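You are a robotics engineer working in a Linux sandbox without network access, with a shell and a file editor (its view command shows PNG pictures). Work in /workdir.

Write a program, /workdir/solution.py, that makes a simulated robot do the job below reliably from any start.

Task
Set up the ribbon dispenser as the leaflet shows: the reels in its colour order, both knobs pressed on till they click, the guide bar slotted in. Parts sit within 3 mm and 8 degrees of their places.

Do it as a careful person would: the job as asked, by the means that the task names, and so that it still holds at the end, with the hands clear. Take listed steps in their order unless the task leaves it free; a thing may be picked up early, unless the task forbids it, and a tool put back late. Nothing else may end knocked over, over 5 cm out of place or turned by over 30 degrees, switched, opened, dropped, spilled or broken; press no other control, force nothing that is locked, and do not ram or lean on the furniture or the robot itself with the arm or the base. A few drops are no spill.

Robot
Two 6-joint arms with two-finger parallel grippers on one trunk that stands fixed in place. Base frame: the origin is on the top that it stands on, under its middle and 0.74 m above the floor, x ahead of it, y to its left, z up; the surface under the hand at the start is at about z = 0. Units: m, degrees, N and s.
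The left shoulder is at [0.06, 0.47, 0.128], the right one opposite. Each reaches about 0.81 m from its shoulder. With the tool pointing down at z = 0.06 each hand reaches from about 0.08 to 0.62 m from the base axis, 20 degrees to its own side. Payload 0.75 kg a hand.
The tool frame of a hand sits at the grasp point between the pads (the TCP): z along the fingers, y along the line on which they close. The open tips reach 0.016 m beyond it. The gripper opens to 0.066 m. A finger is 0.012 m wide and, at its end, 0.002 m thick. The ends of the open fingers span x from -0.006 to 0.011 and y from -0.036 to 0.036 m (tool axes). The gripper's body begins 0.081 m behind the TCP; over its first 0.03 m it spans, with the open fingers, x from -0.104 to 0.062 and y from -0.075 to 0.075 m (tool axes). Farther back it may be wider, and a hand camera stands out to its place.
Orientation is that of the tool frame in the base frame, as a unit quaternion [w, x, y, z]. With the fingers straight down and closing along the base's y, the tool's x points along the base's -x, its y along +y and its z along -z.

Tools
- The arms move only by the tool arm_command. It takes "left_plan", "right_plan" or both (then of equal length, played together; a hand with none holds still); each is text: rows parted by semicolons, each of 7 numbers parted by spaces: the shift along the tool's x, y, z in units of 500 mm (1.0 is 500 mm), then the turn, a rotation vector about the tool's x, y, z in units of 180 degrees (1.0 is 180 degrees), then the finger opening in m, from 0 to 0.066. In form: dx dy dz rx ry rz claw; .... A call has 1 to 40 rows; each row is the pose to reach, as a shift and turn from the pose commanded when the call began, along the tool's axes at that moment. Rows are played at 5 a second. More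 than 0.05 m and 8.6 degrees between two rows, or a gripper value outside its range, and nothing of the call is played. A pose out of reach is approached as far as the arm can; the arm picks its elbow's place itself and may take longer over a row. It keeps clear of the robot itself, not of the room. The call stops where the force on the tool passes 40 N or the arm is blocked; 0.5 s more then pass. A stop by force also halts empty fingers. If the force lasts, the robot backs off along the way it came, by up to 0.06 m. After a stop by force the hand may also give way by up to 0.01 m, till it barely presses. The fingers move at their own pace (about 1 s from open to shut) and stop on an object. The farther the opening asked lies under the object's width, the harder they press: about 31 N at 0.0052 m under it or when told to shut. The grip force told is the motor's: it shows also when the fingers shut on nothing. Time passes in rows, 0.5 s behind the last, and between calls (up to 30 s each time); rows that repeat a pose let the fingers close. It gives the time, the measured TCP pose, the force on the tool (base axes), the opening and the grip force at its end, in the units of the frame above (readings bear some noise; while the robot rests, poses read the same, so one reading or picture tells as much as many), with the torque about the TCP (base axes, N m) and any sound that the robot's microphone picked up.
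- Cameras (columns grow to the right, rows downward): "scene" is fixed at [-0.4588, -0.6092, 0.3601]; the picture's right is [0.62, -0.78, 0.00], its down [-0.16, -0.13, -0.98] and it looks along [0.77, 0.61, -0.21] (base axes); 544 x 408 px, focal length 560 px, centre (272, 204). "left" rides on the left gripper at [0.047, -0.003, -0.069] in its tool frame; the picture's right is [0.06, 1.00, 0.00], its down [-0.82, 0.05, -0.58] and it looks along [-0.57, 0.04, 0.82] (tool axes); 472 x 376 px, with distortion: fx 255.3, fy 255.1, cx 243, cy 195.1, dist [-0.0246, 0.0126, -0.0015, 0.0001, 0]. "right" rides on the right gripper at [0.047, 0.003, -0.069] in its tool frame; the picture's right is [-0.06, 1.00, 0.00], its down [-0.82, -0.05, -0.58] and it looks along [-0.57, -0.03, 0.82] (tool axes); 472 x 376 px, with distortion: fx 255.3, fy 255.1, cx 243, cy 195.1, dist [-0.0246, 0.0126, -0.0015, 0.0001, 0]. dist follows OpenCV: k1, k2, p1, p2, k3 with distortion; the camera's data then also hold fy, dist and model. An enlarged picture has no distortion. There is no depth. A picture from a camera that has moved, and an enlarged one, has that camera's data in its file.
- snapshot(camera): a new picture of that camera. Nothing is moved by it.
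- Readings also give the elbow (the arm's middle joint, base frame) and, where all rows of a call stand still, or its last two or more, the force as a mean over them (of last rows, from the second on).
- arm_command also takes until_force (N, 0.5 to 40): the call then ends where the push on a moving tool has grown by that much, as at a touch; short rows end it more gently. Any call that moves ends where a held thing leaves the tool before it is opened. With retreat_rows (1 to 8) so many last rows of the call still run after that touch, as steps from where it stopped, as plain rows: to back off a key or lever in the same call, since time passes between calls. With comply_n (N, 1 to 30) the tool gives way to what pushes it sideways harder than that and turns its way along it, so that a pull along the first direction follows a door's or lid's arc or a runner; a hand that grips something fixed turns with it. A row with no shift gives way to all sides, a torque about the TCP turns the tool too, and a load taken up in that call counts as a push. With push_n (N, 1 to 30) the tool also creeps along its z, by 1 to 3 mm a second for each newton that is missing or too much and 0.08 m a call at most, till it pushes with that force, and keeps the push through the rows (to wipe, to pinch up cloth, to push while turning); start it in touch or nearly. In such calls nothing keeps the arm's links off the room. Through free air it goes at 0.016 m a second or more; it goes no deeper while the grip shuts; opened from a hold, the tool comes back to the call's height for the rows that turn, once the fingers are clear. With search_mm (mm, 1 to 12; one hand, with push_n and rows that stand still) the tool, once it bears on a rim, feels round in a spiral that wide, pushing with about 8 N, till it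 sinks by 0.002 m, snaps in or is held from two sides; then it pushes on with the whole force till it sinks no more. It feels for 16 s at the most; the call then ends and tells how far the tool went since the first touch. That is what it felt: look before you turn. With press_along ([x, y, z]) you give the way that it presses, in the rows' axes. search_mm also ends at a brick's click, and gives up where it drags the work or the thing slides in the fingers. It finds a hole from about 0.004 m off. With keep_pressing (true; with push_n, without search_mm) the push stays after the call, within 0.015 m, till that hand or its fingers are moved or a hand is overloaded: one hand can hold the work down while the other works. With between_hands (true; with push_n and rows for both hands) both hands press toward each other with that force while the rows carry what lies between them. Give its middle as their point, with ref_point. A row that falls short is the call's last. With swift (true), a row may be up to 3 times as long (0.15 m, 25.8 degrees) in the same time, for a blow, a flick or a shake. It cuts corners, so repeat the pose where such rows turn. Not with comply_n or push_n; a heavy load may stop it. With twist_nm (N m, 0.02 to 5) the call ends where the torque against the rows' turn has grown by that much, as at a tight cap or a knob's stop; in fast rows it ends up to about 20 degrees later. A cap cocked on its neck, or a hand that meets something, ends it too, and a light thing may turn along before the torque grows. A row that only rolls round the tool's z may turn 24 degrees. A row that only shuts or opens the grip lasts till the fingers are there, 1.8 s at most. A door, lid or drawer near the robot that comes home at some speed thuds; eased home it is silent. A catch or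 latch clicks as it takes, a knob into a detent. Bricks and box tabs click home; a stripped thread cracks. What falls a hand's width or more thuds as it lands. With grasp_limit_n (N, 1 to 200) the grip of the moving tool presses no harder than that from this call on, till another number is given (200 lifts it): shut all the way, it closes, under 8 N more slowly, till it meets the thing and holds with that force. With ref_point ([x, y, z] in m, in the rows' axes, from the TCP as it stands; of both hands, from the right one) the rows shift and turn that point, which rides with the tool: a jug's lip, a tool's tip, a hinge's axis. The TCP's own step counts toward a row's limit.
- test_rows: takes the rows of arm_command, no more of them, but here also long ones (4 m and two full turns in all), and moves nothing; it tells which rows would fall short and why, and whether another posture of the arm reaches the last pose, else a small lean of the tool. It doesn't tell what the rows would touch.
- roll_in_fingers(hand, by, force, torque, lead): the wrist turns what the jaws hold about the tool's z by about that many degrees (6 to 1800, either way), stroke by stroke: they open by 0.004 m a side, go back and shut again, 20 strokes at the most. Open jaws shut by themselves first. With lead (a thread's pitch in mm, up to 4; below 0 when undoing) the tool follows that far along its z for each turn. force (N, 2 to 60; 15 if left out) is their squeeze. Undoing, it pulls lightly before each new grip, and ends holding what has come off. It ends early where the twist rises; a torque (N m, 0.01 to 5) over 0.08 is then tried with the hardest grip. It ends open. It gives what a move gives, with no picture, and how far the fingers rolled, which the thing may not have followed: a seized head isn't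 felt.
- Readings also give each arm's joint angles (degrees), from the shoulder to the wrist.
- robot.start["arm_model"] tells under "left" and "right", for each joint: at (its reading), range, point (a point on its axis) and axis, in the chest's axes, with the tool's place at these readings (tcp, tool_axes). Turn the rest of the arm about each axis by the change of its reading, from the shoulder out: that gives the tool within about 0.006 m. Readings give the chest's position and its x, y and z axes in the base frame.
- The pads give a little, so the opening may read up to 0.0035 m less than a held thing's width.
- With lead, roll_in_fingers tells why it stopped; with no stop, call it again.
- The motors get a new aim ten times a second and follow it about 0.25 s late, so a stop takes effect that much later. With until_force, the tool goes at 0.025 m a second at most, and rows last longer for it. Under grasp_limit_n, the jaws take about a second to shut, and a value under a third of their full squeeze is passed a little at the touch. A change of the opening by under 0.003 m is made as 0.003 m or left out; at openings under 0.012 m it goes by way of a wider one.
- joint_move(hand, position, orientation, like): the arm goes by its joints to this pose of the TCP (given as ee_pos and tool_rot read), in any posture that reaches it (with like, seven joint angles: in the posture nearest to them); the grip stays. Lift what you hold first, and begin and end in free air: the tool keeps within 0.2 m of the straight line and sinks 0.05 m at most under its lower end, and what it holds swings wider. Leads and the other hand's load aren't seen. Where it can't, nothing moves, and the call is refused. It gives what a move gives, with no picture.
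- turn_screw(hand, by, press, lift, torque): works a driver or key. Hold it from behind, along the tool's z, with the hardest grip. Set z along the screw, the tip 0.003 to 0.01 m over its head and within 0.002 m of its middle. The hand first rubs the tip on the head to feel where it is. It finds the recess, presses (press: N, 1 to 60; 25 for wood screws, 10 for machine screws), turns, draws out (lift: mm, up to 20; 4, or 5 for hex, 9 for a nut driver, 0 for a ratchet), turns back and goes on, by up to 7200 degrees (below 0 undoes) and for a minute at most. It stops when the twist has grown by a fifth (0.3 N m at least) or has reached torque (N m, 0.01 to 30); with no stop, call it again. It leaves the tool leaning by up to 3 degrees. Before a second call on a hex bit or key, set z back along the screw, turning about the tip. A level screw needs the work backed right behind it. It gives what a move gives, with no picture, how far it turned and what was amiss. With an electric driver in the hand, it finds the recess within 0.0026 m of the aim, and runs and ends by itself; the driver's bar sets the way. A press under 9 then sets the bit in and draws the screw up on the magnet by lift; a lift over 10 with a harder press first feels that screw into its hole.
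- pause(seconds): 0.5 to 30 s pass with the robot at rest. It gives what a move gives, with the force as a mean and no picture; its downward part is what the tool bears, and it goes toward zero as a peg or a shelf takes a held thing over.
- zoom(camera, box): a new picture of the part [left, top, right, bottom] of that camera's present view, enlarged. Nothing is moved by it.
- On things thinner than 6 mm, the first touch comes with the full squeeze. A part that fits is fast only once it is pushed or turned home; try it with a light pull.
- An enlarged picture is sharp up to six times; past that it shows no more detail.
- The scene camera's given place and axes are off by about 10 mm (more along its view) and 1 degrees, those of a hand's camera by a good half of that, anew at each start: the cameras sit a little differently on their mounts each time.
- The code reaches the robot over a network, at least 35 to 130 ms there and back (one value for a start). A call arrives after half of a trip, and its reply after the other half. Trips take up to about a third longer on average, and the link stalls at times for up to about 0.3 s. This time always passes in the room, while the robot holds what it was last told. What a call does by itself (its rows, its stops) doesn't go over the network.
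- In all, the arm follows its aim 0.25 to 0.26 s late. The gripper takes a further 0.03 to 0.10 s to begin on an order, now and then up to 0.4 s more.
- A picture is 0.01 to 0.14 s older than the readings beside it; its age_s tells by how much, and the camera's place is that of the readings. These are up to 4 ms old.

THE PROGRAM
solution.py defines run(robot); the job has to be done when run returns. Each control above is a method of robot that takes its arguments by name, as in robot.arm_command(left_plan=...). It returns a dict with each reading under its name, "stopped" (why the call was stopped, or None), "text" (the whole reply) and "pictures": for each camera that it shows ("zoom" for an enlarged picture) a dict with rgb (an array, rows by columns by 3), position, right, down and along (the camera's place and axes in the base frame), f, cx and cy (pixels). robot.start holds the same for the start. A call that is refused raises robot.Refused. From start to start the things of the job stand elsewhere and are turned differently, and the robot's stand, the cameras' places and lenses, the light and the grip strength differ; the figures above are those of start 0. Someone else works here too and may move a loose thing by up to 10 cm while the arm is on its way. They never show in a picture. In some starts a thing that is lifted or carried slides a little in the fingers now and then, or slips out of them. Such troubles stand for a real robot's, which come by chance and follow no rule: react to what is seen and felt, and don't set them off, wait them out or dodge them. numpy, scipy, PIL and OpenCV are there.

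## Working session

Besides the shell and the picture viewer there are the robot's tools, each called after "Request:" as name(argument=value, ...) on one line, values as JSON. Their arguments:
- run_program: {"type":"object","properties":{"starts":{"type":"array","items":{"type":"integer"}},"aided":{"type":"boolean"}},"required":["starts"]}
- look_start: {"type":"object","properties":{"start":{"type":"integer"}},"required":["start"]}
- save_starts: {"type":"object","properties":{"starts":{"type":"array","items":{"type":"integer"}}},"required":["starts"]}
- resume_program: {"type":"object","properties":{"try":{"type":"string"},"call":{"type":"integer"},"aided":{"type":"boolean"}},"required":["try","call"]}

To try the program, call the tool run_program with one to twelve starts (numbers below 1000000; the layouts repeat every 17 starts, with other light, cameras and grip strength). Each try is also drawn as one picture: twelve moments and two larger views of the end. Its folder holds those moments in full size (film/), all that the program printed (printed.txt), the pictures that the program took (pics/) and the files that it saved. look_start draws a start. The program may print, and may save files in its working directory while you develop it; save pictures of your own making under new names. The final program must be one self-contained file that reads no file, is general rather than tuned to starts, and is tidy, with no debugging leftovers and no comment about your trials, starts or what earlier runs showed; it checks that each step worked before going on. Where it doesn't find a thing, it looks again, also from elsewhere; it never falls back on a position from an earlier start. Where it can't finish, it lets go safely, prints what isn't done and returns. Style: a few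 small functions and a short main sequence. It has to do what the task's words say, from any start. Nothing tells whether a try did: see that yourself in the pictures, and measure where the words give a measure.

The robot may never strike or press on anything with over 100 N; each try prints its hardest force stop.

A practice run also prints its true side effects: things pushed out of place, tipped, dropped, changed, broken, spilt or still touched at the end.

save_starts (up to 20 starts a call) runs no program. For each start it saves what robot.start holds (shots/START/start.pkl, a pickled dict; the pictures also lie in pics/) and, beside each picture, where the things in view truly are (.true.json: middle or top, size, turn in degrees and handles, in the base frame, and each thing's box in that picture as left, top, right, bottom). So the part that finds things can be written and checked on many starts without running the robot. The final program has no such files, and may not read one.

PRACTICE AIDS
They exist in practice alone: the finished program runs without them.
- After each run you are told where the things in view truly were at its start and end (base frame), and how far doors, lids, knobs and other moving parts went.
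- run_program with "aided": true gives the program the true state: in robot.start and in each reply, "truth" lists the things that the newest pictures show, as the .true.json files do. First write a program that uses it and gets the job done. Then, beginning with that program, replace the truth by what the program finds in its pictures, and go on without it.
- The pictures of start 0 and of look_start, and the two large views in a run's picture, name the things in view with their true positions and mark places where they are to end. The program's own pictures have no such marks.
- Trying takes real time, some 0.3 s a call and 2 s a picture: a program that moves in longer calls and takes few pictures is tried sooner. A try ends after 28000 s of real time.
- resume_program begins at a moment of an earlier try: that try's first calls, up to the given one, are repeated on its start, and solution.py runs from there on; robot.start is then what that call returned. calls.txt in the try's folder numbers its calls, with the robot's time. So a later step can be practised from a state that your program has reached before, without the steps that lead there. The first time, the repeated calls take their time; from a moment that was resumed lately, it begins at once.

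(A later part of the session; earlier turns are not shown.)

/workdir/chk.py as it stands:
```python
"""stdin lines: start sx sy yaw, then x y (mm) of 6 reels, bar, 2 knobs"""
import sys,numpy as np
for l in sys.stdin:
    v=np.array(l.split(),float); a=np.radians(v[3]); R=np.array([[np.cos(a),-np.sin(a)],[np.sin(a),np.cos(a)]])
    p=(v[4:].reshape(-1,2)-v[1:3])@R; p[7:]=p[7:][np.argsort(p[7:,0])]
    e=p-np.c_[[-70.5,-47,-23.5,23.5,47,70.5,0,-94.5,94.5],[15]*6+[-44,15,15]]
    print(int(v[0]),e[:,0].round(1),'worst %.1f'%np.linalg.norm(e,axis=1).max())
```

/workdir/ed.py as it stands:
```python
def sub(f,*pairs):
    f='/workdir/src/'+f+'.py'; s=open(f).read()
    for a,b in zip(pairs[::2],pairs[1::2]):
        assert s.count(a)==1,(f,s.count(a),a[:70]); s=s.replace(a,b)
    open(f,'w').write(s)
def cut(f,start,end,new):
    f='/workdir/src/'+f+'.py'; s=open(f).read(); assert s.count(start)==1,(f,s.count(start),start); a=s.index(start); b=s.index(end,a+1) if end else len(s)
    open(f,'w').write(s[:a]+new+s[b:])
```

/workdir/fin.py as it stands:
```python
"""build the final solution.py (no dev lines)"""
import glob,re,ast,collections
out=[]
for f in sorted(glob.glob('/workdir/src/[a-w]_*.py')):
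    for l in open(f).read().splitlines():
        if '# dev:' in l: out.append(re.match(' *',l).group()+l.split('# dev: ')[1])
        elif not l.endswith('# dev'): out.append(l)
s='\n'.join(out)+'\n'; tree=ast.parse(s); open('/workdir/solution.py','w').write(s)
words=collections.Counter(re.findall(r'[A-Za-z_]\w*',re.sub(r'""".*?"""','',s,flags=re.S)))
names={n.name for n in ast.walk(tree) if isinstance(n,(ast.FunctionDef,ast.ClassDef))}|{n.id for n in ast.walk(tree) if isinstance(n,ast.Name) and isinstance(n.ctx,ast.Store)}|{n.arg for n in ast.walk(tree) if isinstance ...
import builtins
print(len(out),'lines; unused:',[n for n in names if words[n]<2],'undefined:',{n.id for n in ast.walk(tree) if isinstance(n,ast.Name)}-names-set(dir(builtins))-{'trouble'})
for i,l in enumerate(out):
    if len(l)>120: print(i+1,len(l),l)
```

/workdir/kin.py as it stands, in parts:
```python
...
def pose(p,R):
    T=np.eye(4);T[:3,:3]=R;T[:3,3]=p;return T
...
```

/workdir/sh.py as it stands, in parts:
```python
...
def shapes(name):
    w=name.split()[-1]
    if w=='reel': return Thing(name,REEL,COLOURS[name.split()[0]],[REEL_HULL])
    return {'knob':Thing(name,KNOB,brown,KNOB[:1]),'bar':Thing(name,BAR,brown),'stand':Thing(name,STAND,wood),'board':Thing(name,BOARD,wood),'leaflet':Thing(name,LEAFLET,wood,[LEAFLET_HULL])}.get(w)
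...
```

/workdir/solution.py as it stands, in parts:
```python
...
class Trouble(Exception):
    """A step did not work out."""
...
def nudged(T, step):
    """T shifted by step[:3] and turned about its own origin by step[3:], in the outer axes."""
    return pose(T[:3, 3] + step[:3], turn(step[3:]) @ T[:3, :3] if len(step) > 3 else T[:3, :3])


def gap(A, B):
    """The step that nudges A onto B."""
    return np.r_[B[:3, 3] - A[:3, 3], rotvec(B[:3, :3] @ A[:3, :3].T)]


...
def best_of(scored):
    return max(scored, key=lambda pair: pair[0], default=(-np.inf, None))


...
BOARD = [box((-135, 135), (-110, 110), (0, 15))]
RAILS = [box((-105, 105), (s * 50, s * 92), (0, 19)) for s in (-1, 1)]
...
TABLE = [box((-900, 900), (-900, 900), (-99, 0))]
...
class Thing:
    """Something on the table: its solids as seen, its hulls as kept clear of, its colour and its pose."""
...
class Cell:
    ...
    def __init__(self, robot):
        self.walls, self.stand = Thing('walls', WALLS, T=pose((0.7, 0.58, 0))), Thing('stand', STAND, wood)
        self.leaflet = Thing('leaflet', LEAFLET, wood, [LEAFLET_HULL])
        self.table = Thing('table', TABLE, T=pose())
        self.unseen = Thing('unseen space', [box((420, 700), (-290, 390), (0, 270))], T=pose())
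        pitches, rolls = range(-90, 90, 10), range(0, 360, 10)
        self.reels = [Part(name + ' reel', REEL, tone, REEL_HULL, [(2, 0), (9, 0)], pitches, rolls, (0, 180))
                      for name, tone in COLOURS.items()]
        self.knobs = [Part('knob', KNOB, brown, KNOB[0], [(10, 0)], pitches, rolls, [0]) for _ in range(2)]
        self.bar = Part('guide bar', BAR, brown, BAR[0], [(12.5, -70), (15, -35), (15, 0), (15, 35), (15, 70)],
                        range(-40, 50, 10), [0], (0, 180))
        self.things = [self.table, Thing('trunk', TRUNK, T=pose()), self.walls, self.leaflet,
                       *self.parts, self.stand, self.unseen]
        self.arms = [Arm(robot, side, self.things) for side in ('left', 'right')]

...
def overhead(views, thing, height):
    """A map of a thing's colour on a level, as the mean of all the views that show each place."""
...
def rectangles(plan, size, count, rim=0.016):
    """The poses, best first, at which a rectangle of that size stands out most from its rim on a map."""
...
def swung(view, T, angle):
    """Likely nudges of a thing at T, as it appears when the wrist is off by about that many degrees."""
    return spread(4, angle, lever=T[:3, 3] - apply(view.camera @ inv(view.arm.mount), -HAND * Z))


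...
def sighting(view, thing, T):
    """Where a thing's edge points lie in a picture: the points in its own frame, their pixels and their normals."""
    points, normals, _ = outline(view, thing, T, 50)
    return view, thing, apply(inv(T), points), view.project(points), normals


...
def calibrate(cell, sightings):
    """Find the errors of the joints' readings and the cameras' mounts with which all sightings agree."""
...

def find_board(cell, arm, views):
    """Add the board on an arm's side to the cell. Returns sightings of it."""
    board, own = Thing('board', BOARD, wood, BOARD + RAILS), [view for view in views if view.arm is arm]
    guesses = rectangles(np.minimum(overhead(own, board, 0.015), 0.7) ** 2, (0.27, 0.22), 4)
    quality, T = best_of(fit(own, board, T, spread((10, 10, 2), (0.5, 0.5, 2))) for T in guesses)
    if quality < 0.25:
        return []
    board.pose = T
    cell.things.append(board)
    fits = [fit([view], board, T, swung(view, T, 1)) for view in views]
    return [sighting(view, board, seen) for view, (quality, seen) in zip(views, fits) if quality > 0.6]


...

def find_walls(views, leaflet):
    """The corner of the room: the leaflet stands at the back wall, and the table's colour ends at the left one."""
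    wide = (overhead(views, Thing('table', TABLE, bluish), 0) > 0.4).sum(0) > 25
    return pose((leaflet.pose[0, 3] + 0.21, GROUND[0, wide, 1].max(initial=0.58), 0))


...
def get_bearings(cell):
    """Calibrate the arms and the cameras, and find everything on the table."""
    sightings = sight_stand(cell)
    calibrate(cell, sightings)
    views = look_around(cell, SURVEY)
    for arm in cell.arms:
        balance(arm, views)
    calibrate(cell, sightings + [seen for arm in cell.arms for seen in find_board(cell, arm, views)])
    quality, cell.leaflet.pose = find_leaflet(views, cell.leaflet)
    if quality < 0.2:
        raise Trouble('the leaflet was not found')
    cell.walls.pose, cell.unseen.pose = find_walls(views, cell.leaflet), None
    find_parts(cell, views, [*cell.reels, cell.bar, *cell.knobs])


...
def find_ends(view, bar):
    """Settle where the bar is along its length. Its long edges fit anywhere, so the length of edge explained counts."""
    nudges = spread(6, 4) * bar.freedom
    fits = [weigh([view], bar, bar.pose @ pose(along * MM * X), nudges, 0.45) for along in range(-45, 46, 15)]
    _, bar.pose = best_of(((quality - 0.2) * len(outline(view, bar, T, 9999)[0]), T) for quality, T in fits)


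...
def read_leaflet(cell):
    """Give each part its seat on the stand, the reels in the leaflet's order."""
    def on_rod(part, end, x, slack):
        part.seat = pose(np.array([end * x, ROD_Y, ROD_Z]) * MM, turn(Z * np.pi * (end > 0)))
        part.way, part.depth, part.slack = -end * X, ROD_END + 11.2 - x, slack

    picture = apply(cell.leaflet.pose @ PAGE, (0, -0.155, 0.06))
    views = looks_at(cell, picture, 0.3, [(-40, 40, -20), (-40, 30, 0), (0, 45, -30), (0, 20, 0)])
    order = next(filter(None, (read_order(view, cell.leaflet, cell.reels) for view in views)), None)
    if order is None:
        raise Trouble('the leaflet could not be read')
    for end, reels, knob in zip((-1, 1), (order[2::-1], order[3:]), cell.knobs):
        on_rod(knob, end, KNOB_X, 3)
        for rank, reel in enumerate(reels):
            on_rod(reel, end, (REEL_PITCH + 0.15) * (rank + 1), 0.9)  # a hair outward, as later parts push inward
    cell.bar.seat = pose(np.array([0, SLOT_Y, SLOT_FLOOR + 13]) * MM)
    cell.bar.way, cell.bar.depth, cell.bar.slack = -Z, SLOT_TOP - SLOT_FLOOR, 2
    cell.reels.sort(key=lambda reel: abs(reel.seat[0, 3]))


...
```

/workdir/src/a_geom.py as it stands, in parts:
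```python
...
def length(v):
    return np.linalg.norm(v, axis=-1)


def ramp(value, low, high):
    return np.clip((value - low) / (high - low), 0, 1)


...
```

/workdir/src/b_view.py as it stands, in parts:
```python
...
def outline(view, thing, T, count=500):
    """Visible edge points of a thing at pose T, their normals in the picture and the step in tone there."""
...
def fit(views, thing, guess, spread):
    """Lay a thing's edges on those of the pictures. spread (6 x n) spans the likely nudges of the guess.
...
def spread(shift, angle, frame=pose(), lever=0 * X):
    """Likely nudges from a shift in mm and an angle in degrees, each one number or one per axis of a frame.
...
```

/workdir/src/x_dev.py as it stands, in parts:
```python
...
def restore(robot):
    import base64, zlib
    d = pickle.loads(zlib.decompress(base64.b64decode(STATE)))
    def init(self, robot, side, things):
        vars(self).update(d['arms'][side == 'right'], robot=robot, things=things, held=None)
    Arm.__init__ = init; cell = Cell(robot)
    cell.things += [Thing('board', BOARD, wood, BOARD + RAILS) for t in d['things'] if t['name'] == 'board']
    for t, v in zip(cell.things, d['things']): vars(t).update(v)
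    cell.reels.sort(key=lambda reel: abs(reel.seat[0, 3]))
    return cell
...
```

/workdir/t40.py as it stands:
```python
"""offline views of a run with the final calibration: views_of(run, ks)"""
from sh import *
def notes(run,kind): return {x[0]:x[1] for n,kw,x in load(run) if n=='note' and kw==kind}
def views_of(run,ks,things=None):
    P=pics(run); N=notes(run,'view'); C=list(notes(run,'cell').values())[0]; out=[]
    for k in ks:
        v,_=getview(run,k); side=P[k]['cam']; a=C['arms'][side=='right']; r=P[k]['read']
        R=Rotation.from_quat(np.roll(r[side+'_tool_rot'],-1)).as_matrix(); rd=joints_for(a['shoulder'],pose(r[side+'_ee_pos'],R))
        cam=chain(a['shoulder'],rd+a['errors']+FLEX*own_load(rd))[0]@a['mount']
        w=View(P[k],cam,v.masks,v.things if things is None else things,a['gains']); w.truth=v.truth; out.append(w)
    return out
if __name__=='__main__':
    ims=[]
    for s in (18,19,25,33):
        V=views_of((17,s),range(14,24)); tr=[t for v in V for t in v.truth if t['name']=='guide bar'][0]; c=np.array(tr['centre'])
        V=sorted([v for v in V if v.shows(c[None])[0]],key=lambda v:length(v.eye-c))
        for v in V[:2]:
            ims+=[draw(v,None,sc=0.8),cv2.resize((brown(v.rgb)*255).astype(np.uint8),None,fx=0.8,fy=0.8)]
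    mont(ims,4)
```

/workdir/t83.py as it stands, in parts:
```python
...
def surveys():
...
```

```bash
cd /workdir && cat > t84.py <<'EOF'
from t83 import *
leaflet=shapes('leaflet'); rng=np.random.default_rng(0)
for run,V,true in surveys():
    guesses = [pose((x, y, 0)) for x in np.arange(0.38, 0.6, 0.04) for y in np.arange(-0.08, 0.2, 0.08)]
    guesses += [pose((true[0,3]+0.205,y,0)) for y in (-0.2,-0.1,0.19,0.25)]
    F=[fit(V, leaflet, T, spread((20, 25, 2), (0.3, 0.3, 3))) for T in guesses]
    q=np.array([f[0] for f in F]); n=np.array([sum(len(outline(v,leaflet,f[1],9999)[0]) for v in V) for f in F]); d=np.array([length((f[1]-true)[:2,3]) for f in F])
    line=''
    for name,s in dict(q=q,ramp=q*ramp(n,0,1800),sqrt=q*n**0.5,lin=q*n,sub=(q-0.1)*n).items():
        line+=' %s %.2f'%(name,s[d>0.04].max()/s[d<0.02].max())
    print(run,line,flush=True)
EOF
time timeout 550 python3 t84.py 2>&1 | head -30
```

```text
(31, 18)  q 0.92 ramp 0.69 sqrt 0.64 lin 0.61 sub 0.46
(31, 18)  q 0.86 ramp 0.65 sqrt 0.60 lin 0.57 sub 0.41
(31, 18)  q 0.98 ramp 0.66 sqrt 0.62 lin 0.59 sub 0.44
(31, 154)  q 0.72 ramp 0.72 sqrt 0.69 lin 0.65 sub 0.57
(31, 33)  q 0.71 ramp 0.71 sqrt 0.67 lin 0.67 sub 0.56
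(32, 17)  q 0.59 ramp 0.59 sqrt 0.60 lin 0.61 sub 0.53
(32, 19)  q 0.76 ramp 0.76 sqrt 0.70 lin 0.64 sub 0.59
(32, 20)  q 0.66 ramp 0.60 sqrt 0.61 lin 0.62 sub 0.54
(32, 21)  q 0.72 ramp 0.72 sqrt 0.63 lin 0.59 sub 0.52
(32, 22)  q 0.67 ramp 0.66 sqrt 0.64 lin 0.63 sub 0.55
(32, 23)  q 0.68 ramp 0.65 sqrt 0.66 lin 0.64 sub 0.58
(32, 24)  q 0.76 ramp 0.75 sqrt 0.67 lin 0.58 sub 0.54
(32, 25)  q 0.70 ramp 0.70 sqrt 0.61 lin 0.57 sub 0.50
(32, 26)  q 0.89 ramp 0.69 sqrt 0.73 lin 0.66 sub 0.61
(32, 27)  q 0.67 ramp 0.67 sqrt 0.65 lin 0.63 sub 0.57
(32, 28)  q 0.73 ramp 0.71 sqrt 0.71 lin 0.71 sub 0.64
(32, 29)  q 0.74 ramp 0.74 sqrt 0.67 lin 0.62 sub 0.56
real	1m31.376s
user	1m30.801s
sys	0m0.516s
```

```bash
cd /workdir && cat > e15.py <<'EOF'
from ed import *
cut('g_see','def find_board(','def find_walls(','''def find_board(board, arm, views):
    """Find the board on an arm's side. Returns sightings of it."""
    own = [view for view in views if view.arm is arm]
    guesses = rectangles(np.minimum(overhead(own, board, 0.015), 0.7) ** 2, (0.27, 0.22), 4)
    quality, T = best_of(fit(own, board, T, spread((10, 10, 2), (0.5, 0.5, 2))) for T in guesses)
    if quality < 0.25:
        return []
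    board.pose = T
    fits = [fit([view], board, T, swung(view, T, 1)) for view in views]
    return [sighting(view, board, seen) for view, (quality, seen) in zip(views, fits) if quality > 0.6]


def longest_fit(views, thing, fits, chance):
    """Of these fits, the pose that explains the greatest length of edge beyond the share that fits by chance."""
    return best_of(((quality - chance) * sum(len(outline(view, thing, T, 9999)[0]) for view in views), T)
                   for quality, T in fits)[1]


def find_leaflet(views, leaflet):
    guesses = [pose((x, y, 0)) for x in np.arange(0.38, 0.6, 0.04) for y in np.arange(-0.08, 0.2, 0.08)]
    fits = [fit(views, leaflet, T, spread((20, 25, 2), (0.3, 0.3, 3))) for T in guesses]
    T = longest_fit(views, leaflet, fits, 0.1)
    return best_of(fit(views, leaflet, nudged(T, np.r_[off, 0]), spread(5, 0.5))
                   for off in product((-0.01, 0.01), repeat=2))


''')
sub('g_see',
'''    calibrate(cell, sightings + [seen for arm in cell.arms for seen in find_board(cell, arm, views)])
    quality, cell.leaflet.pose = find_leaflet(views, cell.leaflet)
    if quality < 0.2:
        raise Trouble('the leaflet was not found')
    cell.walls.pose, cell.unseen.pose = find_walls(views, cell.leaflet), None
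''','''    for arm, board in zip(cell.arms, cell.boards):
        sightings += find_board(board, arm, views)
    calibrate(cell, sightings)
    quality, T = find_leaflet(views, cell.leaflet)
    if quality < 0.15:
        raise Trouble('the leaflet was not found')
    cell.leaflet.pose, cell.unseen.pose = T, None
    cell.walls.pose = find_walls(views, cell.leaflet)
''',
'''    """Settle where the bar is along its length. Its long edges fit anywhere, so the length of edge explained counts."""
''','''    """Settle where the bar is along its length, as its long edges fit anywhere."""
''',
'''    _, bar.pose = best_of(((quality - 0.2) * len(outline(view, bar, T, 9999)[0]), T) for quality, T in fits)
''','''    bar.pose = longest_fit([view], bar, fits, 0.2)
''',
'''    if order is None:
''','''    if order is None:
        cell.leaflet.pose, cell.unseen.pose = None, pose()  # it may stand elsewhere
''')
sub('f_cell',
'''        self.table = Thing('table', TABLE, T=pose())
''','''        self.table = Thing('table', TABLE, T=pose())
        self.boards = [Thing('board', BOARD, wood, BOARD + RAILS) for _ in range(2)]
''',
'''*self.parts, self.stand, self.unseen]''','''*self.parts, self.stand, self.unseen, *self.boards]''')
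sub('x_dev','''    cell.things += [Thing('board', BOARD, wood, BOARD + RAILS) for t in d['things'] if t['name'] == 'board']
''','')
EOF
python3 e15.py && python3 fin.py && cat > t85.py <<'EOF'
from t83 import *
leaflet=shapes('leaflet')
for run,V,true in surveys():
    q,T=find_leaflet(V,leaflet); print(run,'%.2f'%q,(gap(true,T)/U6).round(1),flush=True)
EOF
timeout 500 python3 t85.py 2>&1 | head -20; diff old/solution_030.py solution.py | head -120
```

```text
1626 lines; unused: [] undefined: set()
(31, 18) 0.31 [-1.   0.5  3.2 -0.2  0.3 -0.3]
(31, 18) 0.31 [-1.1  0.9  2.   0.1 -0.  -0.4]
(31, 18) 0.31 [-0.9  0.9  2.3  0.1  0.  -0.4]
(31, 154) 0.42 [-0.3  1.9 -0.1  0.3  0.3 -0.3]
(31, 33) 0.40 [ 7.3  0.  -2.   0.5  0.3 -0.1]
(32, 17) 0.59 [-3.9  5.3 -1.1  0.2 -0.   1.1]
(32, 19) 0.54 [ 6.4  7.3 -3.2 -0.   0.2  0.8]
(32, 20) 0.62 [ 1.3 -2.2 -0.1 -0.2 -0.4 -0. ]
(32, 21) 0.48 [ 0.4  3.2 -0.9  0.3  0.3 -0.3]
(32, 22) 0.55 [-7.2 -3.5 -0.8 -0.   0.3 -0.2]
(32, 23) 0.59 [-3.6  2.9 -2.  -0.3 -0.2  0.1]
(32, 24) 0.56 [ 3.8  1.7 -1.6  0.4  0.7  0.2]
(32, 25) 0.53 [ 1.2  1.7 -1.8  0.3  0.3  0.4]
(32, 26) 0.53 [-4.3 -3.1  0.7  0.1  1.  -0.1]
(32, 27) 0.59 [ 3.3 -1.6 -2.1  0.4  0.4  0. ]
(32, 28) 0.55 [ 3.9 -2.3 -0.5 -0.1 -0.3 -0.2]
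(32, 29) 0.49 [-0.3 -4.2 -0.9  0.1  0.3 -0.5]
608a609
>         self.boards = [Thing('board', BOARD, wood, BOARD + RAILS) for _ in range(2)]
617c618
<                        *self.parts, self.stand, self.unseen]
---
>                        *self.parts, self.stand, self.unseen, *self.boards]
876,878c877,879
< def find_board(cell, arm, views):
<     """Add the board on an arm's side to the cell. Returns sightings of it."""
<     board, own = Thing('board', BOARD, wood, BOARD + RAILS), [view for view in views if view.arm is arm]
---
> def find_board(board, arm, views):
>     """Find the board on an arm's side. Returns sightings of it."""
>     own = [view for view in views if view.arm is arm]
884d884
<     cell.things.append(board)
888a889,894
> def longest_fit(views, thing, fits, chance):
>     """Of these fits, the pose that explains the greatest length of edge beyond the share that fits by chance."""
>     return best_of(((quality - chance) * sum(len(outline(view, thing, T, 9999)[0]) for view in views), T)
>                    for quality, T in fits)[1]
> 
> 
891c897,898
<     _, T = best_of(fit(views, leaflet, T, spread((20, 25, 2), (0.3, 0.3, 3))) for T in guesses)
---
>     fits = [fit(views, leaflet, T, spread((20, 25, 2), (0.3, 0.3, 3))) for T in guesses]
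>     T = longest_fit(views, leaflet, fits, 0.1)
1025,1027c1032,1036
<     calibrate(cell, sightings + [seen for arm in cell.arms for seen in find_board(cell, arm, views)])
<     quality, cell.leaflet.pose = find_leaflet(views, cell.leaflet)
<     if quality < 0.2:
---
>     for arm, board in zip(cell.arms, cell.boards):
>         sightings += find_board(board, arm, views)
>     calibrate(cell, sightings)
>     quality, T = find_leaflet(views, cell.leaflet)
>     if quality < 0.15:
1029c1038,1039
<     cell.walls.pose, cell.unseen.pose = find_walls(views, cell.leaflet), None
---
>     cell.leaflet.pose, cell.unseen.pose = T, None
>     cell.walls.pose = find_walls(views, cell.leaflet)
1043c1053
<     """Settle where the bar is along its length. Its long edges fit anywhere, so the length of edge explained counts."""
---
>     """Settle where the bar is along its length, as its long edges fit anywhere."""
1046c1056
<     _, bar.pose = best_of(((quality - 0.2) * len(outline(view, bar, T, 9999)[0]), T) for quality, T in fits)
---
>     bar.pose = longest_fit([view], bar, fits, 0.2)
1142a1153
>         cell.leaflet.pose, cell.unseen.pose = None, pose()  # it may stand elsewhere
1213c1224,1226
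<     """For each knob an arm and the knob's pose before its closed fingertips, with room between the hands."""
---
>     """For each knob an arm and the knob's pose before its closed fingertips, with room between the hands.
> 
>     Fingers that lean by under 20 degrees meet the knob off its middle, so that is kept for cramped places."""
1217c1230
<                 for cost, arm, hold, turned in grips(cell, knob, [T, cell.short_of_seat(knob, 10)], choices)]
---
>                 for cost, arm, hold, turned in grips(cell, knob, [T, cell.short_of_seat(knob, 8)], choices, 45)]
1219,1220c1232,1234
<     choices = [((45 - lean) / 20, arm, pointing((tip * MM, 0, 0.016), yaw, lean) @ pose(0.0114 * X), None)
<                for arm in cell.arms for tip, yaw in ((8.2, 0), (-2, 180)) for lean in range(20, 50, 5)]
---
>     choices = [((45 - lean) / 20 + 2 * max(20 - lean, 0), arm,
>                 pointing((tip * MM, 0, 0.016), yaw, lean) @ pose(0.0114 * X), None)
>                for arm in cell.arms for tip, yaw in ((8.2, 0), (-2, 180)) for lean in range(10, 50, 5)]
1520c1534
<     for arm, T in tools(10).items():
---
>     for arm, T in tools(8).items():
1530c1544
<     press(0, 10)
---
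>     press(0, 8)
```

```bash
cd /workdir && python3 fin.py && rm -rf old/src_033 && cp -r src old/src_033 && cp solution.py old/solution_033.py && grep -c "truth\|pickle\|open(" solution.py; ls runs | tail -1
```

```text
1626 lines; unused: [] undefined: set()
0
032_start29
```

Request:
run_program(starts=[160,161,162,163,164,165,166,167,168,169,170,171])

```text
start 160: the program ran to its end; ended at 660 s after 520 calls; force stops 0; side effects: none; picture: runs/033_start160/film.png
truly, at the start (base frame, m): dispenser stand middle [0.282, 0.036, 0.051], turned 30.0 degrees; ribbon reel middle [0.44, 0.428, 0.042], turned -130.0 degrees; ribbon reel middle [0.293, -0.336, 0.042], turned 134.0 degrees; ribbon reel middle [0.39, 0.215, 0.042], turned 177.0 degrees; ribbon reel middle [0.377, -0.508, 0.027], turned -12.0 degrees; ribbon reel middle [0.407, 0.33, 0.042], turned -65.0 degrees; ribbon reel middle [0.37, -0.145, 0.042], turned -90.0 degrees; guide bar middle [0.245, -0.22, 0.028], turned -90.0 degrees; end knob middle [0.284, 0.284, 0.029], turned -9.0 degrees; end knob middle [0.3, -0.151, 0.029], turned 180.0 degrees; ribbon dispenser leaflet middle [0.57, 0.046, 0.133], turned -92.0 degrees; reel and bar board middle [0.325, -0.22, 0.013], turned -90.0 degrees; reel board middle [0.319, 0.348, 0.01], turned -99.0 degrees
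truly, at the end (base frame, m): dispenser stand middle [0.284, 0.039, 0.051], turned 30.0 degrees; ribbon reel middle [0.216, 0.017, 0.083], turned 30.0 degrees; ribbon reel middle [0.236, 0.028, 0.083], turned 30.0 degrees; ribbon reel middle [0.257, 0.04, 0.083], turned 30.0 degrees; ribbon reel middle [0.296, 0.063, 0.083], turned 30.0 degrees; ribbon reel middle [0.318, 0.075, 0.083], turned 30.0 degrees; ribbon reel middle [0.337, 0.086, 0.083], turned -150.0 degrees; guide bar middle [0.307, 0.001, 0.045], turned -150.0 degrees; end knob middle [0.359, 0.099, 0.084], turned -60.0 degrees; end knob middle [0.195, 0.005, 0.084], turned -60.0 degrees; reel board middle [0.318, 0.349, 0.01], turned -99.0 degrees; reel and bar board middle [0.325, -0.22, 0.013], turned -90.0 degrees
The dispenser is set up.

start 161: the program ran to its end; ended at 597 s after 462 calls; force stops 0; side effects: none; picture: runs/033_start161/film.png
truly, at the start (base frame, m): dispenser stand middle [0.28, 0.051, 0.051], turned -95.0 degrees; ribbon reel middle [0.344, 0.484, 0.042], turned 132.0 degrees; ribbon reel middle [0.259, -0.222, 0.042], turned 66.0 degrees; ribbon reel middle [0.383, 0.395, 0.042], turned 168.0 degrees; ribbon reel middle [0.432, -0.304, 0.011], turned 2.0 degrees; ribbon reel middle [0.261, 0.478, 0.042], turned -56.0 degrees; ribbon reel middle [0.541, -0.255, 0.027], turned 95.0 degrees; guide bar middle [0.201, -0.229, 0.028], turned -93.0 degrees; end knob middle [0.24, 0.295, 0.029], turned -9.0 degrees; end knob middle [0.26, -0.163, 0.029], turned 176.0 degrees; ribbon dispenser leaflet middle [0.525, 0.065, 0.133], turned -90.0 degrees; reel and bar board middle [0.28, -0.234, 0.013], turned -93.0 degrees; reel board middle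 [0.276, 0.359, 0.01], turned -100.0 degrees
truly, at the end (base frame, m): dispenser stand middle [0.28, 0.053, 0.051], turned -94.0 degrees; ribbon reel middle [0.3, 0.122, 0.083], turned -94.0 degrees; ribbon reel middle [0.298, 0.098, 0.083], turned 86.0 degrees; ribbon reel middle [0.296, 0.074, 0.083], turned 86.0 degrees; ribbon reel middle [0.293, 0.029, 0.083], turned 86.0 degrees; ribbon reel middle [0.291, 0.004, 0.083], turned -94.0 degrees; ribbon reel middle [0.29, -0.019, 0.083], turned 86.0 degrees; guide bar middle [0.236, 0.056, 0.045], turned -94.0 degrees; end knob middle [0.302, 0.146, 0.084], turned 176.0 degrees; end knob middle [0.288, -0.043, 0.084], turned -4.0 degrees; reel board middle [0.276, 0.359, 0.01], turned -100.0 degrees; reel and bar board middle [0.282, -0.233, 0.013], turned -94.0 degrees; ribbon dispenser leaflet middle [0.525, 0.065, 0.133], turned -90.0 degrees
The dispenser is set up.

start 162: the program ran to its end; ended at 636 s after 482 calls; force stops 0; side effects: none; picture: runs/033_start162/film.png
truly, at the start (base frame, m): dispenser stand middle [0.333, 0.063, 0.051], turned -52.0 degrees; ribbon reel middle [0.423, 0.491, 0.042], turned 111.0 degrees; ribbon reel middle [0.444, -0.314, 0.042], turned -18.0 degrees; ribbon reel middle [0.478, 0.282, 0.042], turned 3.0 degrees; ribbon reel middle [0.336, -0.342, 0.042], turned 177.0 degrees; ribbon reel middle [0.46, 0.361, 0.042], turned -164.0 degrees; ribbon reel middle [0.455, -0.144, 0.042], turned 126.0 degrees; guide bar middle [0.269, -0.234, 0.028], turned -99.0 degrees; end knob middle [0.338, 0.305, 0.029], turned 11.0 degrees; end knob middle [0.335, -0.174, 0.029], turned 171.0 degrees; reel and bar board middle [0.348, -0.246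, 0.013], turned -99.0 degrees; ribbon dispenser leaflet middle [0.622, 0.066, 0.133], turned -90.0 degrees; reel board middle [0.349, 0.378, 0.01], turned -79.0 degrees
truly, at the end (base frame, m): dispenser stand middle [0.333, 0.063, 0.051], turned -52.0 degrees; ribbon reel middle [0.301, 0.128, 0.083], turned 128.0 degrees; ribbon reel middle [0.316, 0.109, 0.083], turned 128.0 degrees; ribbon reel middle [0.33, 0.091, 0.083], turned -52.0 degrees; ribbon reel middle [0.359, 0.054, 0.083], turned -52.0 degrees; ribbon reel middle [0.374, 0.035, 0.083], turned 128.0 degrees; ribbon reel middle [0.388, 0.016, 0.083], turned -52.0 degrees; guide bar middle [0.298, 0.036, 0.045], turned -52.0 degrees; end knob middle [0.287, 0.147, 0.084], turned -142.0 degrees; end knob middle [0.403, -0.002, 0.084], turned 38.0 degrees; reel board middle [0.348, 0.378, 0.01], turned -79.0 degrees; reel and bar board middle [0.348, -0.246, 0.013], turned -99.0 degrees
The dispenser is set up.

start 163: the program ran to its end; ended at 846 s after 640 calls; force stops 0; side effects: none; picture: runs/033_start163/film.png
truly, at the start (base frame, m): dispenser stand middle [0.277, 0.101, 0.051], turned 9.0 degrees; ribbon reel middle [0.296, 0.43, 0.042], turned 32.0 degrees; ribbon reel middle [0.313, -0.252, 0.042], turned 169.0 degrees; ribbon reel middle [0.397, 0.193, 0.023], turned -159.0 degrees; ribbon reel middle [0.413, -0.156, 0.042], turned -37.0 degrees; ribbon reel middle [0.395, 0.53, 0.011], turned -76.0 degrees; ribbon reel middle [0.438, -0.302, 0.042], turned -58.0 degrees; guide bar middle [0.238, -0.203, 0.028], turned -80.0 degrees; end knob middle [0.304, 0.28, 0.029], turned 5.0 degrees; end knob middle [0.281, -0.126, 0.029], turned -170.0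 degrees; reel and bar board middle [0.317, -0.19, 0.013], turned -80.0 degrees; ribbon dispenser leaflet middle [0.566, 0.038, 0.133], turned -89.0 degrees; reel board middle [0.322, 0.351, 0.01], turned -85.0 degrees
truly, at the end (base frame, m): dispenser stand middle [0.275, 0.103, 0.051], turned 12.0 degrees; ribbon reel middle [0.202, 0.103, 0.083], turned -168.0 degrees; ribbon reel middle [0.225, 0.108, 0.083], turned 12.0 degrees; ribbon reel middle [0.249, 0.113, 0.083], turned 12.0 degrees; ribbon reel middle [0.294, 0.122, 0.083], turned -168.0 degrees; ribbon reel middle [0.319, 0.127, 0.083], turned 12.0 degrees; ribbon reel middle [0.341, 0.131, 0.083], turned 12.0 degrees; guide bar middle [0.284, 0.06, 0.045], turned -168.0 degrees; end knob middle [0.364, 0.136, 0.084], turned 102.0 degrees; end knob middle [0.179, 0.098, 0.084], turned 102.0 degrees; reel board middle [0.322, 0.351, 0.01], turned -85.0 degrees; reel and bar board middle [0.316, -0.19, 0.013], turned -80.0 degrees
The dispenser is set up.

start 164: the program ran to its end; ended at 724 s after 531 calls; force stops 0; side effects: none; picture: runs/033_start164/film.png
truly, at the start (base frame, m): dispenser stand middle [0.289, 0.059, 0.051], turned 47.0 degrees; ribbon reel middle [0.356, 0.443, 0.042], turned 46.0 degrees; ribbon reel middle [0.514, -0.35, 0.011], turned -88.0 degrees; ribbon reel middle [0.442, 0.49, 0.042], turned 148.0 degrees; ribbon reel middle [0.659, -0.214, 0.027], turned -87.0 degrees; ribbon reel middle [0.51, 0.204, 0.011], turned 137.0 degrees; ribbon reel middle [0.357, -0.321, 0.042], turned 145.0 degrees; guide bar middle [0.292, -0.254, 0.028], turned -92.0 degrees; end knob middle [0.333, 0.3, 0.029], turned 1.0 degrees; end knob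 middle [0.35, -0.187, 0.029], turned 178.0 degrees; reel and bar board middle [0.372, -0.257, 0.013], turned -92.0 degrees; ribbon dispenser leaflet middle [0.633, 0.086, 0.133], turned -90.0 degrees; reel board middle [0.357, 0.37, 0.01], turned -90.0 degrees
truly, at the end (base frame, m): dispenser stand middle [0.288, 0.059, 0.051], turned 47.0 degrees; ribbon reel middle [0.23, 0.019, 0.083], turned -133.0 degrees; ribbon reel middle [0.245, 0.035, 0.083], turned -133.0 degrees; ribbon reel middle [0.261, 0.051, 0.083], turned 47.0 degrees; ribbon reel middle [0.293, 0.086, 0.083], turned -133.0 degrees; ribbon reel middle [0.31, 0.103, 0.083], turned 47.0 degrees; ribbon reel middle [0.326, 0.121, 0.083], turned -134.0 degrees; guide bar middle [0.32, 0.028, 0.045], turned -133.0 degrees; end knob middle [0.342, 0.138, 0.084], turned 137.0 degrees; end knob middle [0.213, 0.0, 0.084], turned -43.0 degrees; reel board middle [0.356, 0.37, 0.01], turned -90.0 degrees; reel and bar board middle [0.372, -0.257, 0.013], turned -92.0 degrees
The dispenser is set up.

start 165: the program ran to its end; ended at 628 s after 482 calls; force stops 0; side effects: none; picture: runs/033_start165/film.png
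truly, at the start (base frame, m): dispenser stand middle [0.225, 0.028, 0.051], turned 47.0 degrees; ribbon reel middle [0.416, 0.237, 0.024], turned 149.0 degrees; ribbon reel middle [0.37, -0.266, 0.042], turned -99.0 degrees; ribbon reel middle [0.384, 0.372, 0.041], turned -22.0 degrees; ribbon reel middle [0.367, -0.377, 0.042], turned -42.0 degrees; ribbon reel middle [0.246, 0.436, 0.042], turned -46.0 degrees; ribbon reel middle [0.268, -0.159, 0.042], turned 62.0 degrees; guide bar middle [0.198, -0.287, 0.028], turned -87.0 degrees; end knob middle [0.256, 0.242, 0.029], turned 1.0 degrees; end knob middle [0.25, -0.216, 0.029], turned -178.0 degrees; ribbon dispenser leaflet middle [0.525, 0.015, 0.133], turned -90.0 degrees; reel and bar board middle [0.278, -0.284, 0.013], turned -87.0 degrees; reel board middle [0.28, 0.312, 0.01], turned -89.0 degrees
truly, at the end (base frame, m): dispenser stand middle [0.225, 0.028, 0.051], turned 47.0 degrees; ribbon reel middle [0.166, -0.013, 0.083], turned 47.0 degrees; ribbon reel middle [0.181, 0.004, 0.083], turned 47.0 degrees; ribbon reel middle [0.198, 0.021, 0.083], turned -133.0 degrees; ribbon reel middle [0.23, 0.056, 0.083], turned 46.0 degrees; ribbon reel middle [0.246, 0.073, 0.083], turned -133.0 degrees; ribbon reel middle [0.262, 0.09, 0.083], turned 47.0 degrees; guide bar middle [0.257, -0.001, 0.045], turned -133.0 degrees; end knob middle [0.278, 0.108, 0.084], turned 137.0 degrees; end knob middle [0.149, -0.03, 0.084], turned -43.0 degrees; reel and bar board middle [0.277, -0.284, 0.013], turned -88.0 degrees; reel board middle [0.28, 0.312, 0.01], turned -89.0 degrees
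The dispenser is set up.

start 166: the program ran to its end; ended at 633 s after 496 calls; force stops 0; side effects: none; picture: runs/033_start166/film.png
truly, at the start (base frame, m): dispenser stand middle [0.315, 0.015, 0.051], turned -90.0 degrees; ribbon reel middle [0.571, 0.372, 0.027], turned -84.0 degrees; ribbon reel middle [0.411, -0.2, 0.042], turned 171.0 degrees; ribbon reel middle [0.41, 0.218, 0.042], turned -65.0 degrees; ribbon reel middle [0.376, -0.356, 0.042], turned -150.0 degrees; ribbon reel middle [0.406, 0.441, 0.042], turned -12.0 degrees; ribbon reel middle [0.327, -0.116, 0.024], turned -90.0 degrees; guide bar middle [0.232, -0.257, 0.028], turned -104.0 degrees; end knob middle [0.282, 0.254, 0.029], turned 3.0 degrees; end knob middle [0.303, -0.204, 0.029], turned 165.0 degrees; ribbon dispenser leaflet middle [0.576, -0.02, 0.133], turned -91.0 degrees; reel and bar board middle [0.31, -0.277, 0.013], turned -104.0 degrees; reel board middle [0.304, 0.324, 0.01], turned -88.0 degrees
truly, at the end (base frame, m): dispenser stand middle [0.315, 0.015, 0.051], turned -90.0 degrees; ribbon reel middle [0.33, 0.085, 0.083], turned -90.0 degrees; ribbon reel middle [0.33, 0.061, 0.083], turned -90.0 degrees; ribbon reel middle [0.33, 0.038, 0.083], turned -90.0 degrees; ribbon reel middle [0.33, -0.008, 0.083], turned -90.0 degrees; ribbon reel middle [0.33, -0.032, 0.083], turned -90.0 degrees; ribbon reel middle [0.33, -0.055, 0.083], turned -90.0 degrees; guide bar middle [0.271, 0.015, 0.045], turned -90.0 degrees; end knob middle [0.33, 0.109, 0.084], turned -180.0 degrees; end knob middle [0.33, -0.08, 0.084], turned -180.0 degrees; reel and bar board middle [0.309, -0.277, 0.013], turned -105.0 degrees; reel board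 middle [0.304, 0.324, 0.01], turned -88.0 degrees
The dispenser is set up.

start 167: the program ran to its end; ended at 647 s after 542 calls; force stops 0; side effects: none; picture: runs/033_start167/film.png
truly, at the start (base frame, m): dispenser stand middle [0.219, 0.066, 0.051], turned -69.0 degrees; ribbon reel middle [0.428, 0.478, 0.011], turned -40.0 degrees; ribbon reel middle [0.357, -0.354, 0.042], turned 100.0 degrees; ribbon reel middle [0.229, 0.468, 0.042], turned 152.0 degrees; ribbon reel middle [0.506, -0.29, 0.027], turned 92.0 degrees; ribbon reel middle [0.239, 0.241, 0.042], turned 97.0 degrees; ribbon reel middle [0.357, -0.123, 0.042], turned 23.0 degrees; guide bar middle [0.181, -0.239, 0.028], turned -92.0 degrees; end knob middle [0.243, 0.287, 0.029], turned -2.0 degrees; end knob middle [0.239, -0.172, 0.029], turned 177.0 degrees; reel and bar board middle [0.261, -0.243, 0.013], turned -92.0 degrees; ribbon dispenser leaflet middle [0.512, 0.13, 0.133], turned -87.0 degrees; reel board middle [0.271, 0.355, 0.01], turned -92.0 degrees
truly, at the end (base frame, m): dispenser stand middle [0.219, 0.068, 0.051], turned -69.0 degrees; ribbon reel middle [0.208, 0.139, 0.083], turned 111.0 degrees; ribbon reel middle [0.217, 0.116, 0.083], turned 111.0 degrees; ribbon reel middle [0.225, 0.094, 0.083], turned 111.0 degrees; ribbon reel middle [0.242, 0.051, 0.083], turned 111.0 degrees; ribbon reel middle [0.25, 0.03, 0.083], turned 111.0 degrees; ribbon reel middle [0.258, 0.008, 0.083], turned -69.0 degrees; guide bar middle [0.178, 0.052, 0.045], turned -69.0 degrees; end knob middle [0.199, 0.161, 0.084], turned 21.0 degrees; end knob middle [0.267, -0.015, 0.084], turned -159.0 degrees; reel board middle [0.271, 0.355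, 0.01], turned -92.0 degrees; reel and bar board middle [0.26, -0.243, 0.013], turned -93.0 degrees; ribbon dispenser leaflet middle [0.512, 0.13, 0.133], turned -87.0 degrees
The dispenser is set up.

start 168: the program ran to its end; ended at 776 s after 585 calls; force stops 0; side effects: none; picture: runs/033_start168/film.png
truly, at the start (base frame, m): dispenser stand middle [0.257, 0.053, 0.051], turned -4.0 degrees; ribbon reel middle [0.392, 0.137, 0.011], turned -86.0 degrees; ribbon reel middle [0.395, -0.125, 0.011], turned -94.0 degrees; ribbon reel middle [0.427, 0.335, 0.042], turned -105.0 degrees; ribbon reel middle [0.589, -0.359, 0.027], turned 87.0 degrees; ribbon reel middle [0.367, -0.309, 0.043], turned -69.0 degrees; guide bar middle [0.244, -0.31, 0.028], turned -88.0 degrees; end knob middle [0.297, 0.237, 0.029], turned 1.0 degrees; end knob middle [0.296, -0.239, 0.029], turned -178.0 degrees; reel and bar board middle [0.324, -0.307, 0.013], turned -88.0 degrees; ribbon dispenser leaflet middle [0.572, -0.021, 0.133], turned -92.0 degrees; reel board middle [0.321, 0.307, 0.01], turned -89.0 degrees
truly, at the end (base frame, m): dispenser stand middle [0.254, 0.044, 0.051], turned -8.0 degrees; ribbon reel middle [0.187, 0.069, 0.083], turned 172.0 degrees; ribbon reel middle [0.21, 0.065, 0.083], turned 172.0 degrees; ribbon reel middle [0.234, 0.062, 0.083], turned -8.0 degrees; ribbon reel middle [0.28, 0.056, 0.083], turned -8.0 degrees; ribbon reel middle [0.303, 0.052, 0.083], turned 172.0 degrees; ribbon reel middle [0.325, 0.049, 0.083], turned 172.0 degrees; guide bar middle [0.248, 0.001, 0.045], turned 172.0 degrees; end knob middle [0.163, 0.072, 0.084], turned 82.0 degrees; end knob middle [0.35, 0.046,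 0.084], turned 84.0 degrees; reel and bar board middle [0.323, -0.307, 0.013], turned -88.0 degrees; reel board middle [0.319, 0.307, 0.01], turned -90.0 degrees
Trying again: the yellow reel is not where it was
Trying again: something is in the way of the right hand
The dispenser is set up.

start 169: the program ran to its end; ended at 807 s after 611 calls; force stops 0; side effects: none; picture: runs/033_start169/film.png
truly, at the start (base frame, m): dispenser stand middle [0.271, 0.043, 0.051], turned 8.0 degrees; ribbon reel middle [0.306, 0.525, 0.011], turned -131.0 degrees; ribbon reel middle [0.412, -0.157, 0.021], turned -157.0 degrees; ribbon reel middle [0.406, 0.222, 0.018], turned 171.0 degrees; ribbon reel middle [0.255, -0.317, 0.042], turned -153.0 degrees; ribbon reel middle [0.27, 0.423, 0.042], turned 85.0 degrees; ribbon reel middle [0.259, -0.097, 0.042], turned -1.0 degrees; guide bar middle [0.195, -0.22, 0.028], turned -90.0 degrees; end knob middle [0.247, 0.281, 0.029], turned -2.0 degrees; end knob middle [0.25, -0.151, 0.029], turned 180.0 degrees; ribbon dispenser leaflet middle [0.525, 0.065, 0.133], turned -90.0 degrees; reel and bar board middle [0.275, -0.22, 0.013], turned -90.0 degrees; reel board middle [0.274, 0.349, 0.01], turned -92.0 degrees
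truly, at the end (base frame, m): dispenser stand middle [0.27, 0.047, 0.051], turned 7.0 degrees; ribbon reel middle [0.198, 0.053, 0.083], turned 7.0 degrees; ribbon reel middle [0.221, 0.056, 0.083], turned 7.0 degrees; ribbon reel middle [0.243, 0.059, 0.083], turned 7.0 degrees; ribbon reel middle [0.291, 0.065, 0.083], turned -173.0 degrees; ribbon reel middle [0.314, 0.068, 0.083], turned -173.0 degrees; ribbon reel middle [0.337, 0.071, 0.083], turned 7.0 degrees; guide bar middle [0.275, 0.004, 0.045], turned -173.0 degrees; end knob middle [0.361, 0.074, 0.084], turned -83.0 degrees; end knob middle [0.174, 0.05, 0.084], turned -83.0 degrees; reel board middle [0.271, 0.35, 0.01], turned -93.0 degrees; reel and bar board middle [0.275, -0.22, 0.013], turned -90.0 degrees
The dispenser is set up.

start 170: the program ran to its end; ended at 727 s after 571 calls; force stops 0; side effects: none; picture: runs/033_start170/film.png
truly, at the start (base frame, m): dispenser stand middle [0.293, 0.051, 0.051], turned -88.0 degrees; ribbon reel middle [0.375, 0.477, 0.042], turned 132.0 degrees; ribbon reel middle [0.377, -0.143, 0.042], turned -49.0 degrees; ribbon reel middle [0.237, 0.474, 0.042], turned -138.0 degrees; ribbon reel middle [0.3, -0.414, 0.011], turned 129.0 degrees; ribbon reel middle [0.329, 0.387, 0.043], turned -107.0 degrees; ribbon reel middle [0.358, -0.264, 0.042], turned 176.0 degrees; guide bar middle [0.184, -0.219, 0.028], turned -95.0 degrees; end knob middle [0.257, 0.294, 0.029], turned -2.0 degrees; end knob middle [0.245, -0.154, 0.029], turned 175.0 degrees; ribbon dispenser leaflet middle [0.519, 0.061, 0.133], turned -91.0 degrees; reel and bar board middle [0.263, -0.226, 0.013], turned -95.0 degrees; reel board middle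 [0.284, 0.363, 0.01], turned -93.0 degrees
truly, at the end (base frame, m): dispenser stand middle [0.297, 0.049, 0.051], turned -88.0 degrees; ribbon reel middle [0.309, 0.12, 0.083], turned -88.0 degrees; ribbon reel middle [0.31, 0.096, 0.083], turned -87.0 degrees; ribbon reel middle [0.311, 0.074, 0.083], turned 92.0 degrees; ribbon reel middle [0.313, 0.026, 0.083], turned 92.0 degrees; ribbon reel middle [0.314, 0.004, 0.083], turned 92.0 degrees; ribbon reel middle [0.315, -0.02, 0.083], turned -88.0 degrees; guide bar middle [0.253, 0.048, 0.045], turned -88.0 degrees; end knob middle [0.308, 0.145, 0.084], turned -178.0 degrees; end knob middle [0.316, -0.044, 0.084], turned -178.0 degrees; reel board middle [0.285, 0.363, 0.01], turned -93.0 degrees; reel and bar board middle [0.263, -0.226, 0.013], turned -95.0 degrees
The dispenser is set up.

start 171: the program ran to its end; ended at 734 s after 544 calls; force stops 0; side effects: none; picture: runs/033_start171/film.png
truly, at the start (base frame, m): dispenser stand middle [0.296, 0.065, 0.051], turned 174.0 degrees; ribbon reel middle [0.39, 0.402, 0.042], turned -51.0 degrees; ribbon reel middle [0.243, -0.304, 0.042], turned -34.0 degrees; ribbon reel middle [0.25, 0.406, 0.042], turned -180.0 degrees; ribbon reel middle [0.253, -0.137, 0.042], turned 65.0 degrees; ribbon reel middle [0.428, 0.295, 0.011], turned -115.0 degrees; ribbon reel middle [0.411, -0.146, 0.021], turned -170.0 degrees; guide bar middle [0.195, -0.27, 0.028], turned -90.0 degrees; end knob middle [0.24, 0.256, 0.029], turned -11.0 degrees; end knob middle [0.251, -0.2, 0.029], turned 180.0 degrees; ribbon dispenser leaflet middle [0.529, -0.006, 0.133], turned -90.0 degrees; reel board middle [0.277, 0.32, 0.01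], turned -101.0 degrees; reel and bar board middle [0.275, -0.27, 0.013], turned -90.0 degrees
truly, at the end (base frame, m): dispenser stand middle [0.295, 0.064, 0.051], turned 174.0 degrees; ribbon reel middle [0.363, 0.042, 0.083], turned -6.0 degrees; ribbon reel middle [0.341, 0.044, 0.083], turned -6.0 degrees; ribbon reel middle [0.318, 0.047, 0.083], turned 174.0 degrees; ribbon reel middle [0.27, 0.052, 0.083], turned -6.0 degrees; ribbon reel middle [0.248, 0.054, 0.083], turned -6.0 degrees; ribbon reel middle [0.223, 0.057, 0.083], turned 174.0 degrees; guide bar middle [0.3, 0.108, 0.045], turned 174.0 degrees; end knob middle [0.2, 0.059, 0.084], turned 84.0 degrees; end knob middle [0.388, 0.039, 0.084], turned 84.0 degrees; reel board middle [0.277, 0.32, 0.01], turned -101.0 degrees; reel and bar board middle [0.275, -0.27, 0.013], turned -90.0 degrees
The dispenser is set up.
```

```bash
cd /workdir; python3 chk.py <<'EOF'
160 284 39 30 216 17 236 28 257 40 296 63 318 75 337 86 307 1 359 99 195 5
161 280 53 -94 300 122 298 98 296 74 293 29 291 4 290 -19 236 56 302 146 288 -43
162 333 63 -52 301 128 316 109 330 91 359 54 374 35 388 16 298 36 287 147 403 -2
163 275 103 12 202 103 225 108 249 113 294 122 319 127 341 131 284 60 364 136 179 98
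164 288 59 47 230 19 245 35 261 51 293 86 310 103 326 121 320 28 342 138 213 0
165 225 28 47 166 -13 181 4 198 21 230 56 246 73 262 90 257 -1 278 108 149 -30
166 315 15 -90 330 85 330 61 330 38 330 -8 330 -32 330 -55 271 15 330 109 330 -80
167 219 68 -69 208 139 217 116 225 94 242 51 250 30 258 8 178 52 199 161 267 -15
168 254 44 -8 187 69 210 65 234 62 280 56 303 52 325 49 248 1 163 72 350 46
169 270 47 7 198 53 221 56 243 59 291 65 314 68 337 71 275 4 361 74 174 50
170 297 49 -88 309 120 310 96 311 74 313 26 314 4 315 -20 253 48 308 145 316 -44
171 295 64 174 363 42 341 44 318 47 270 52 248 54 223 57 300 108 200 59 388 39
EOF
grep -n joint_move runs/033_start168/calls.txt | cut -c1-80; cat pv.py tr.py; grep -il "thud\|left the tool\|leaves the tool\|slid" runs/033_*/calls.txt runs/033_*/printed.txt; sed -n 1,4p runs/033_start168/calls.txt | cut -c1-200
```

```text
160 [ 0.6 -0.1  0.6 -1.1  0.4 -1.1  0.9  0.4  0.5] worst 1.4
161 [ 0.3  0.9  1.4 -0.5  1.1  0.6  0.1  0.2  0.7] worst 1.5
162 [-0.4  0.3 -0.4 -0.4  0.3  0.4 -0.3 -0.  -0.2] worst 0.7
163 [-0.9 -0.9  0.1 -1.   1.  -0.1 -0.1 -0.4 -0.6] worst 1.4
164 [ 1.7  0.1 -0.8 -0.3  0.2  0.8 -0.8  0.2  0.1] worst 1.7
165 [ 0.3 -0.6 -0.   0.4  0.2  0.1  0.6  0.2  0.2] worst 1.1
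166 [ 0.5  1.   0.5 -0.5  0.  -0.5 -0.   0.5  0.5] worst 1.0
167 [ 0.3  1.5  1.4  0.6 -0.4 -0.5  0.2  0.5  0.2] worst 1.5
168 [ 0.7  0.5  1.2  0.6  0.4 -0.9  0.   0.5  0.3] worst 1.2
169 [-0.2 -0.5 -1.8 -0.5 -0.8 -1.1 -0.3 -0.4 -0.9] worst 1.8
170 [-0.   0.5 -1.   0.  -1.4 -0.9 -0.5 -1.1 -0.9] worst 1.5
171 [ 0.6 -0.8 -1.2  0.1 -1.3  0.4 -0.4 -0.6 -0.5] worst 1.3
3:3 3.9 s joint_move
5:5 7.4 s joint_move
156:156 231.7 s joint_move
157:157 232.5 s joint_move
188:188 294.4 s joint_move
189:189 295.3 s joint_move
282:282 424.2 s joint_move
583:583 772.8 s joint_move
584:584 773.6 s joint_move
"""pv.py run start call.. : pictures of a final-build run by call number"""
from util import *
import sys
d=rdir((int(sys.argv[1]),int(sys.argv[2]))); calls=[l.split() for l in open(d+'/calls.txt')]
files=sorted(glob.glob(d+'/pics/*.png')); pc=[c for c in calls if c[3] in('snapshot','zoom')]
files=files[len(files)-len(pc):]; F={int(c[0]):f for c,f in zip(pc,files)}
ks=[k for a in sys.argv[3:] for k in range(int(a.split('-')[0]),int(a.split('-')[-1])+1) if k in F]
print([(k,F[k].split('/')[-1]) for k in ks])
mont([cv2.resize(cv2.imread(F[k])[...,::-1],(340,300),interpolation=cv2.INTER_AREA) for k in ks],4,labels=ks)
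"""tr.py run start c0 c1: camera positions of snapshots in a final-build run"""
from util import *
import sys,json
d=rdir((int(sys.argv[1]),int(sys.argv[2]))); calls=[l.split() for l in open(d+'/calls.txt')]
files=sorted(glob.glob(d+'/pics/*.json')); pc=[c for c in calls if c[3] in('snapshot','zoom')]
for c,f in zip(pc,files[len(files)-len(pc):]):
    if c[3]=='snapshot' and int(sys.argv[3])<=int(c[0])<=int(sys.argv[4]):
        p=np.array(json.load(open(f))['position'])*1000
        if 130<p[2]<185: print('%s%s(%d,%d,%d)'%(c[0],f.split('_')[-1][0],*p),end=' ')
        else: print('.',end=' ')
print()
1 2.1 s arm_command
2 3.1 s arm_command
3 3.9 s joint_move
4 6.5 s arm_command
```

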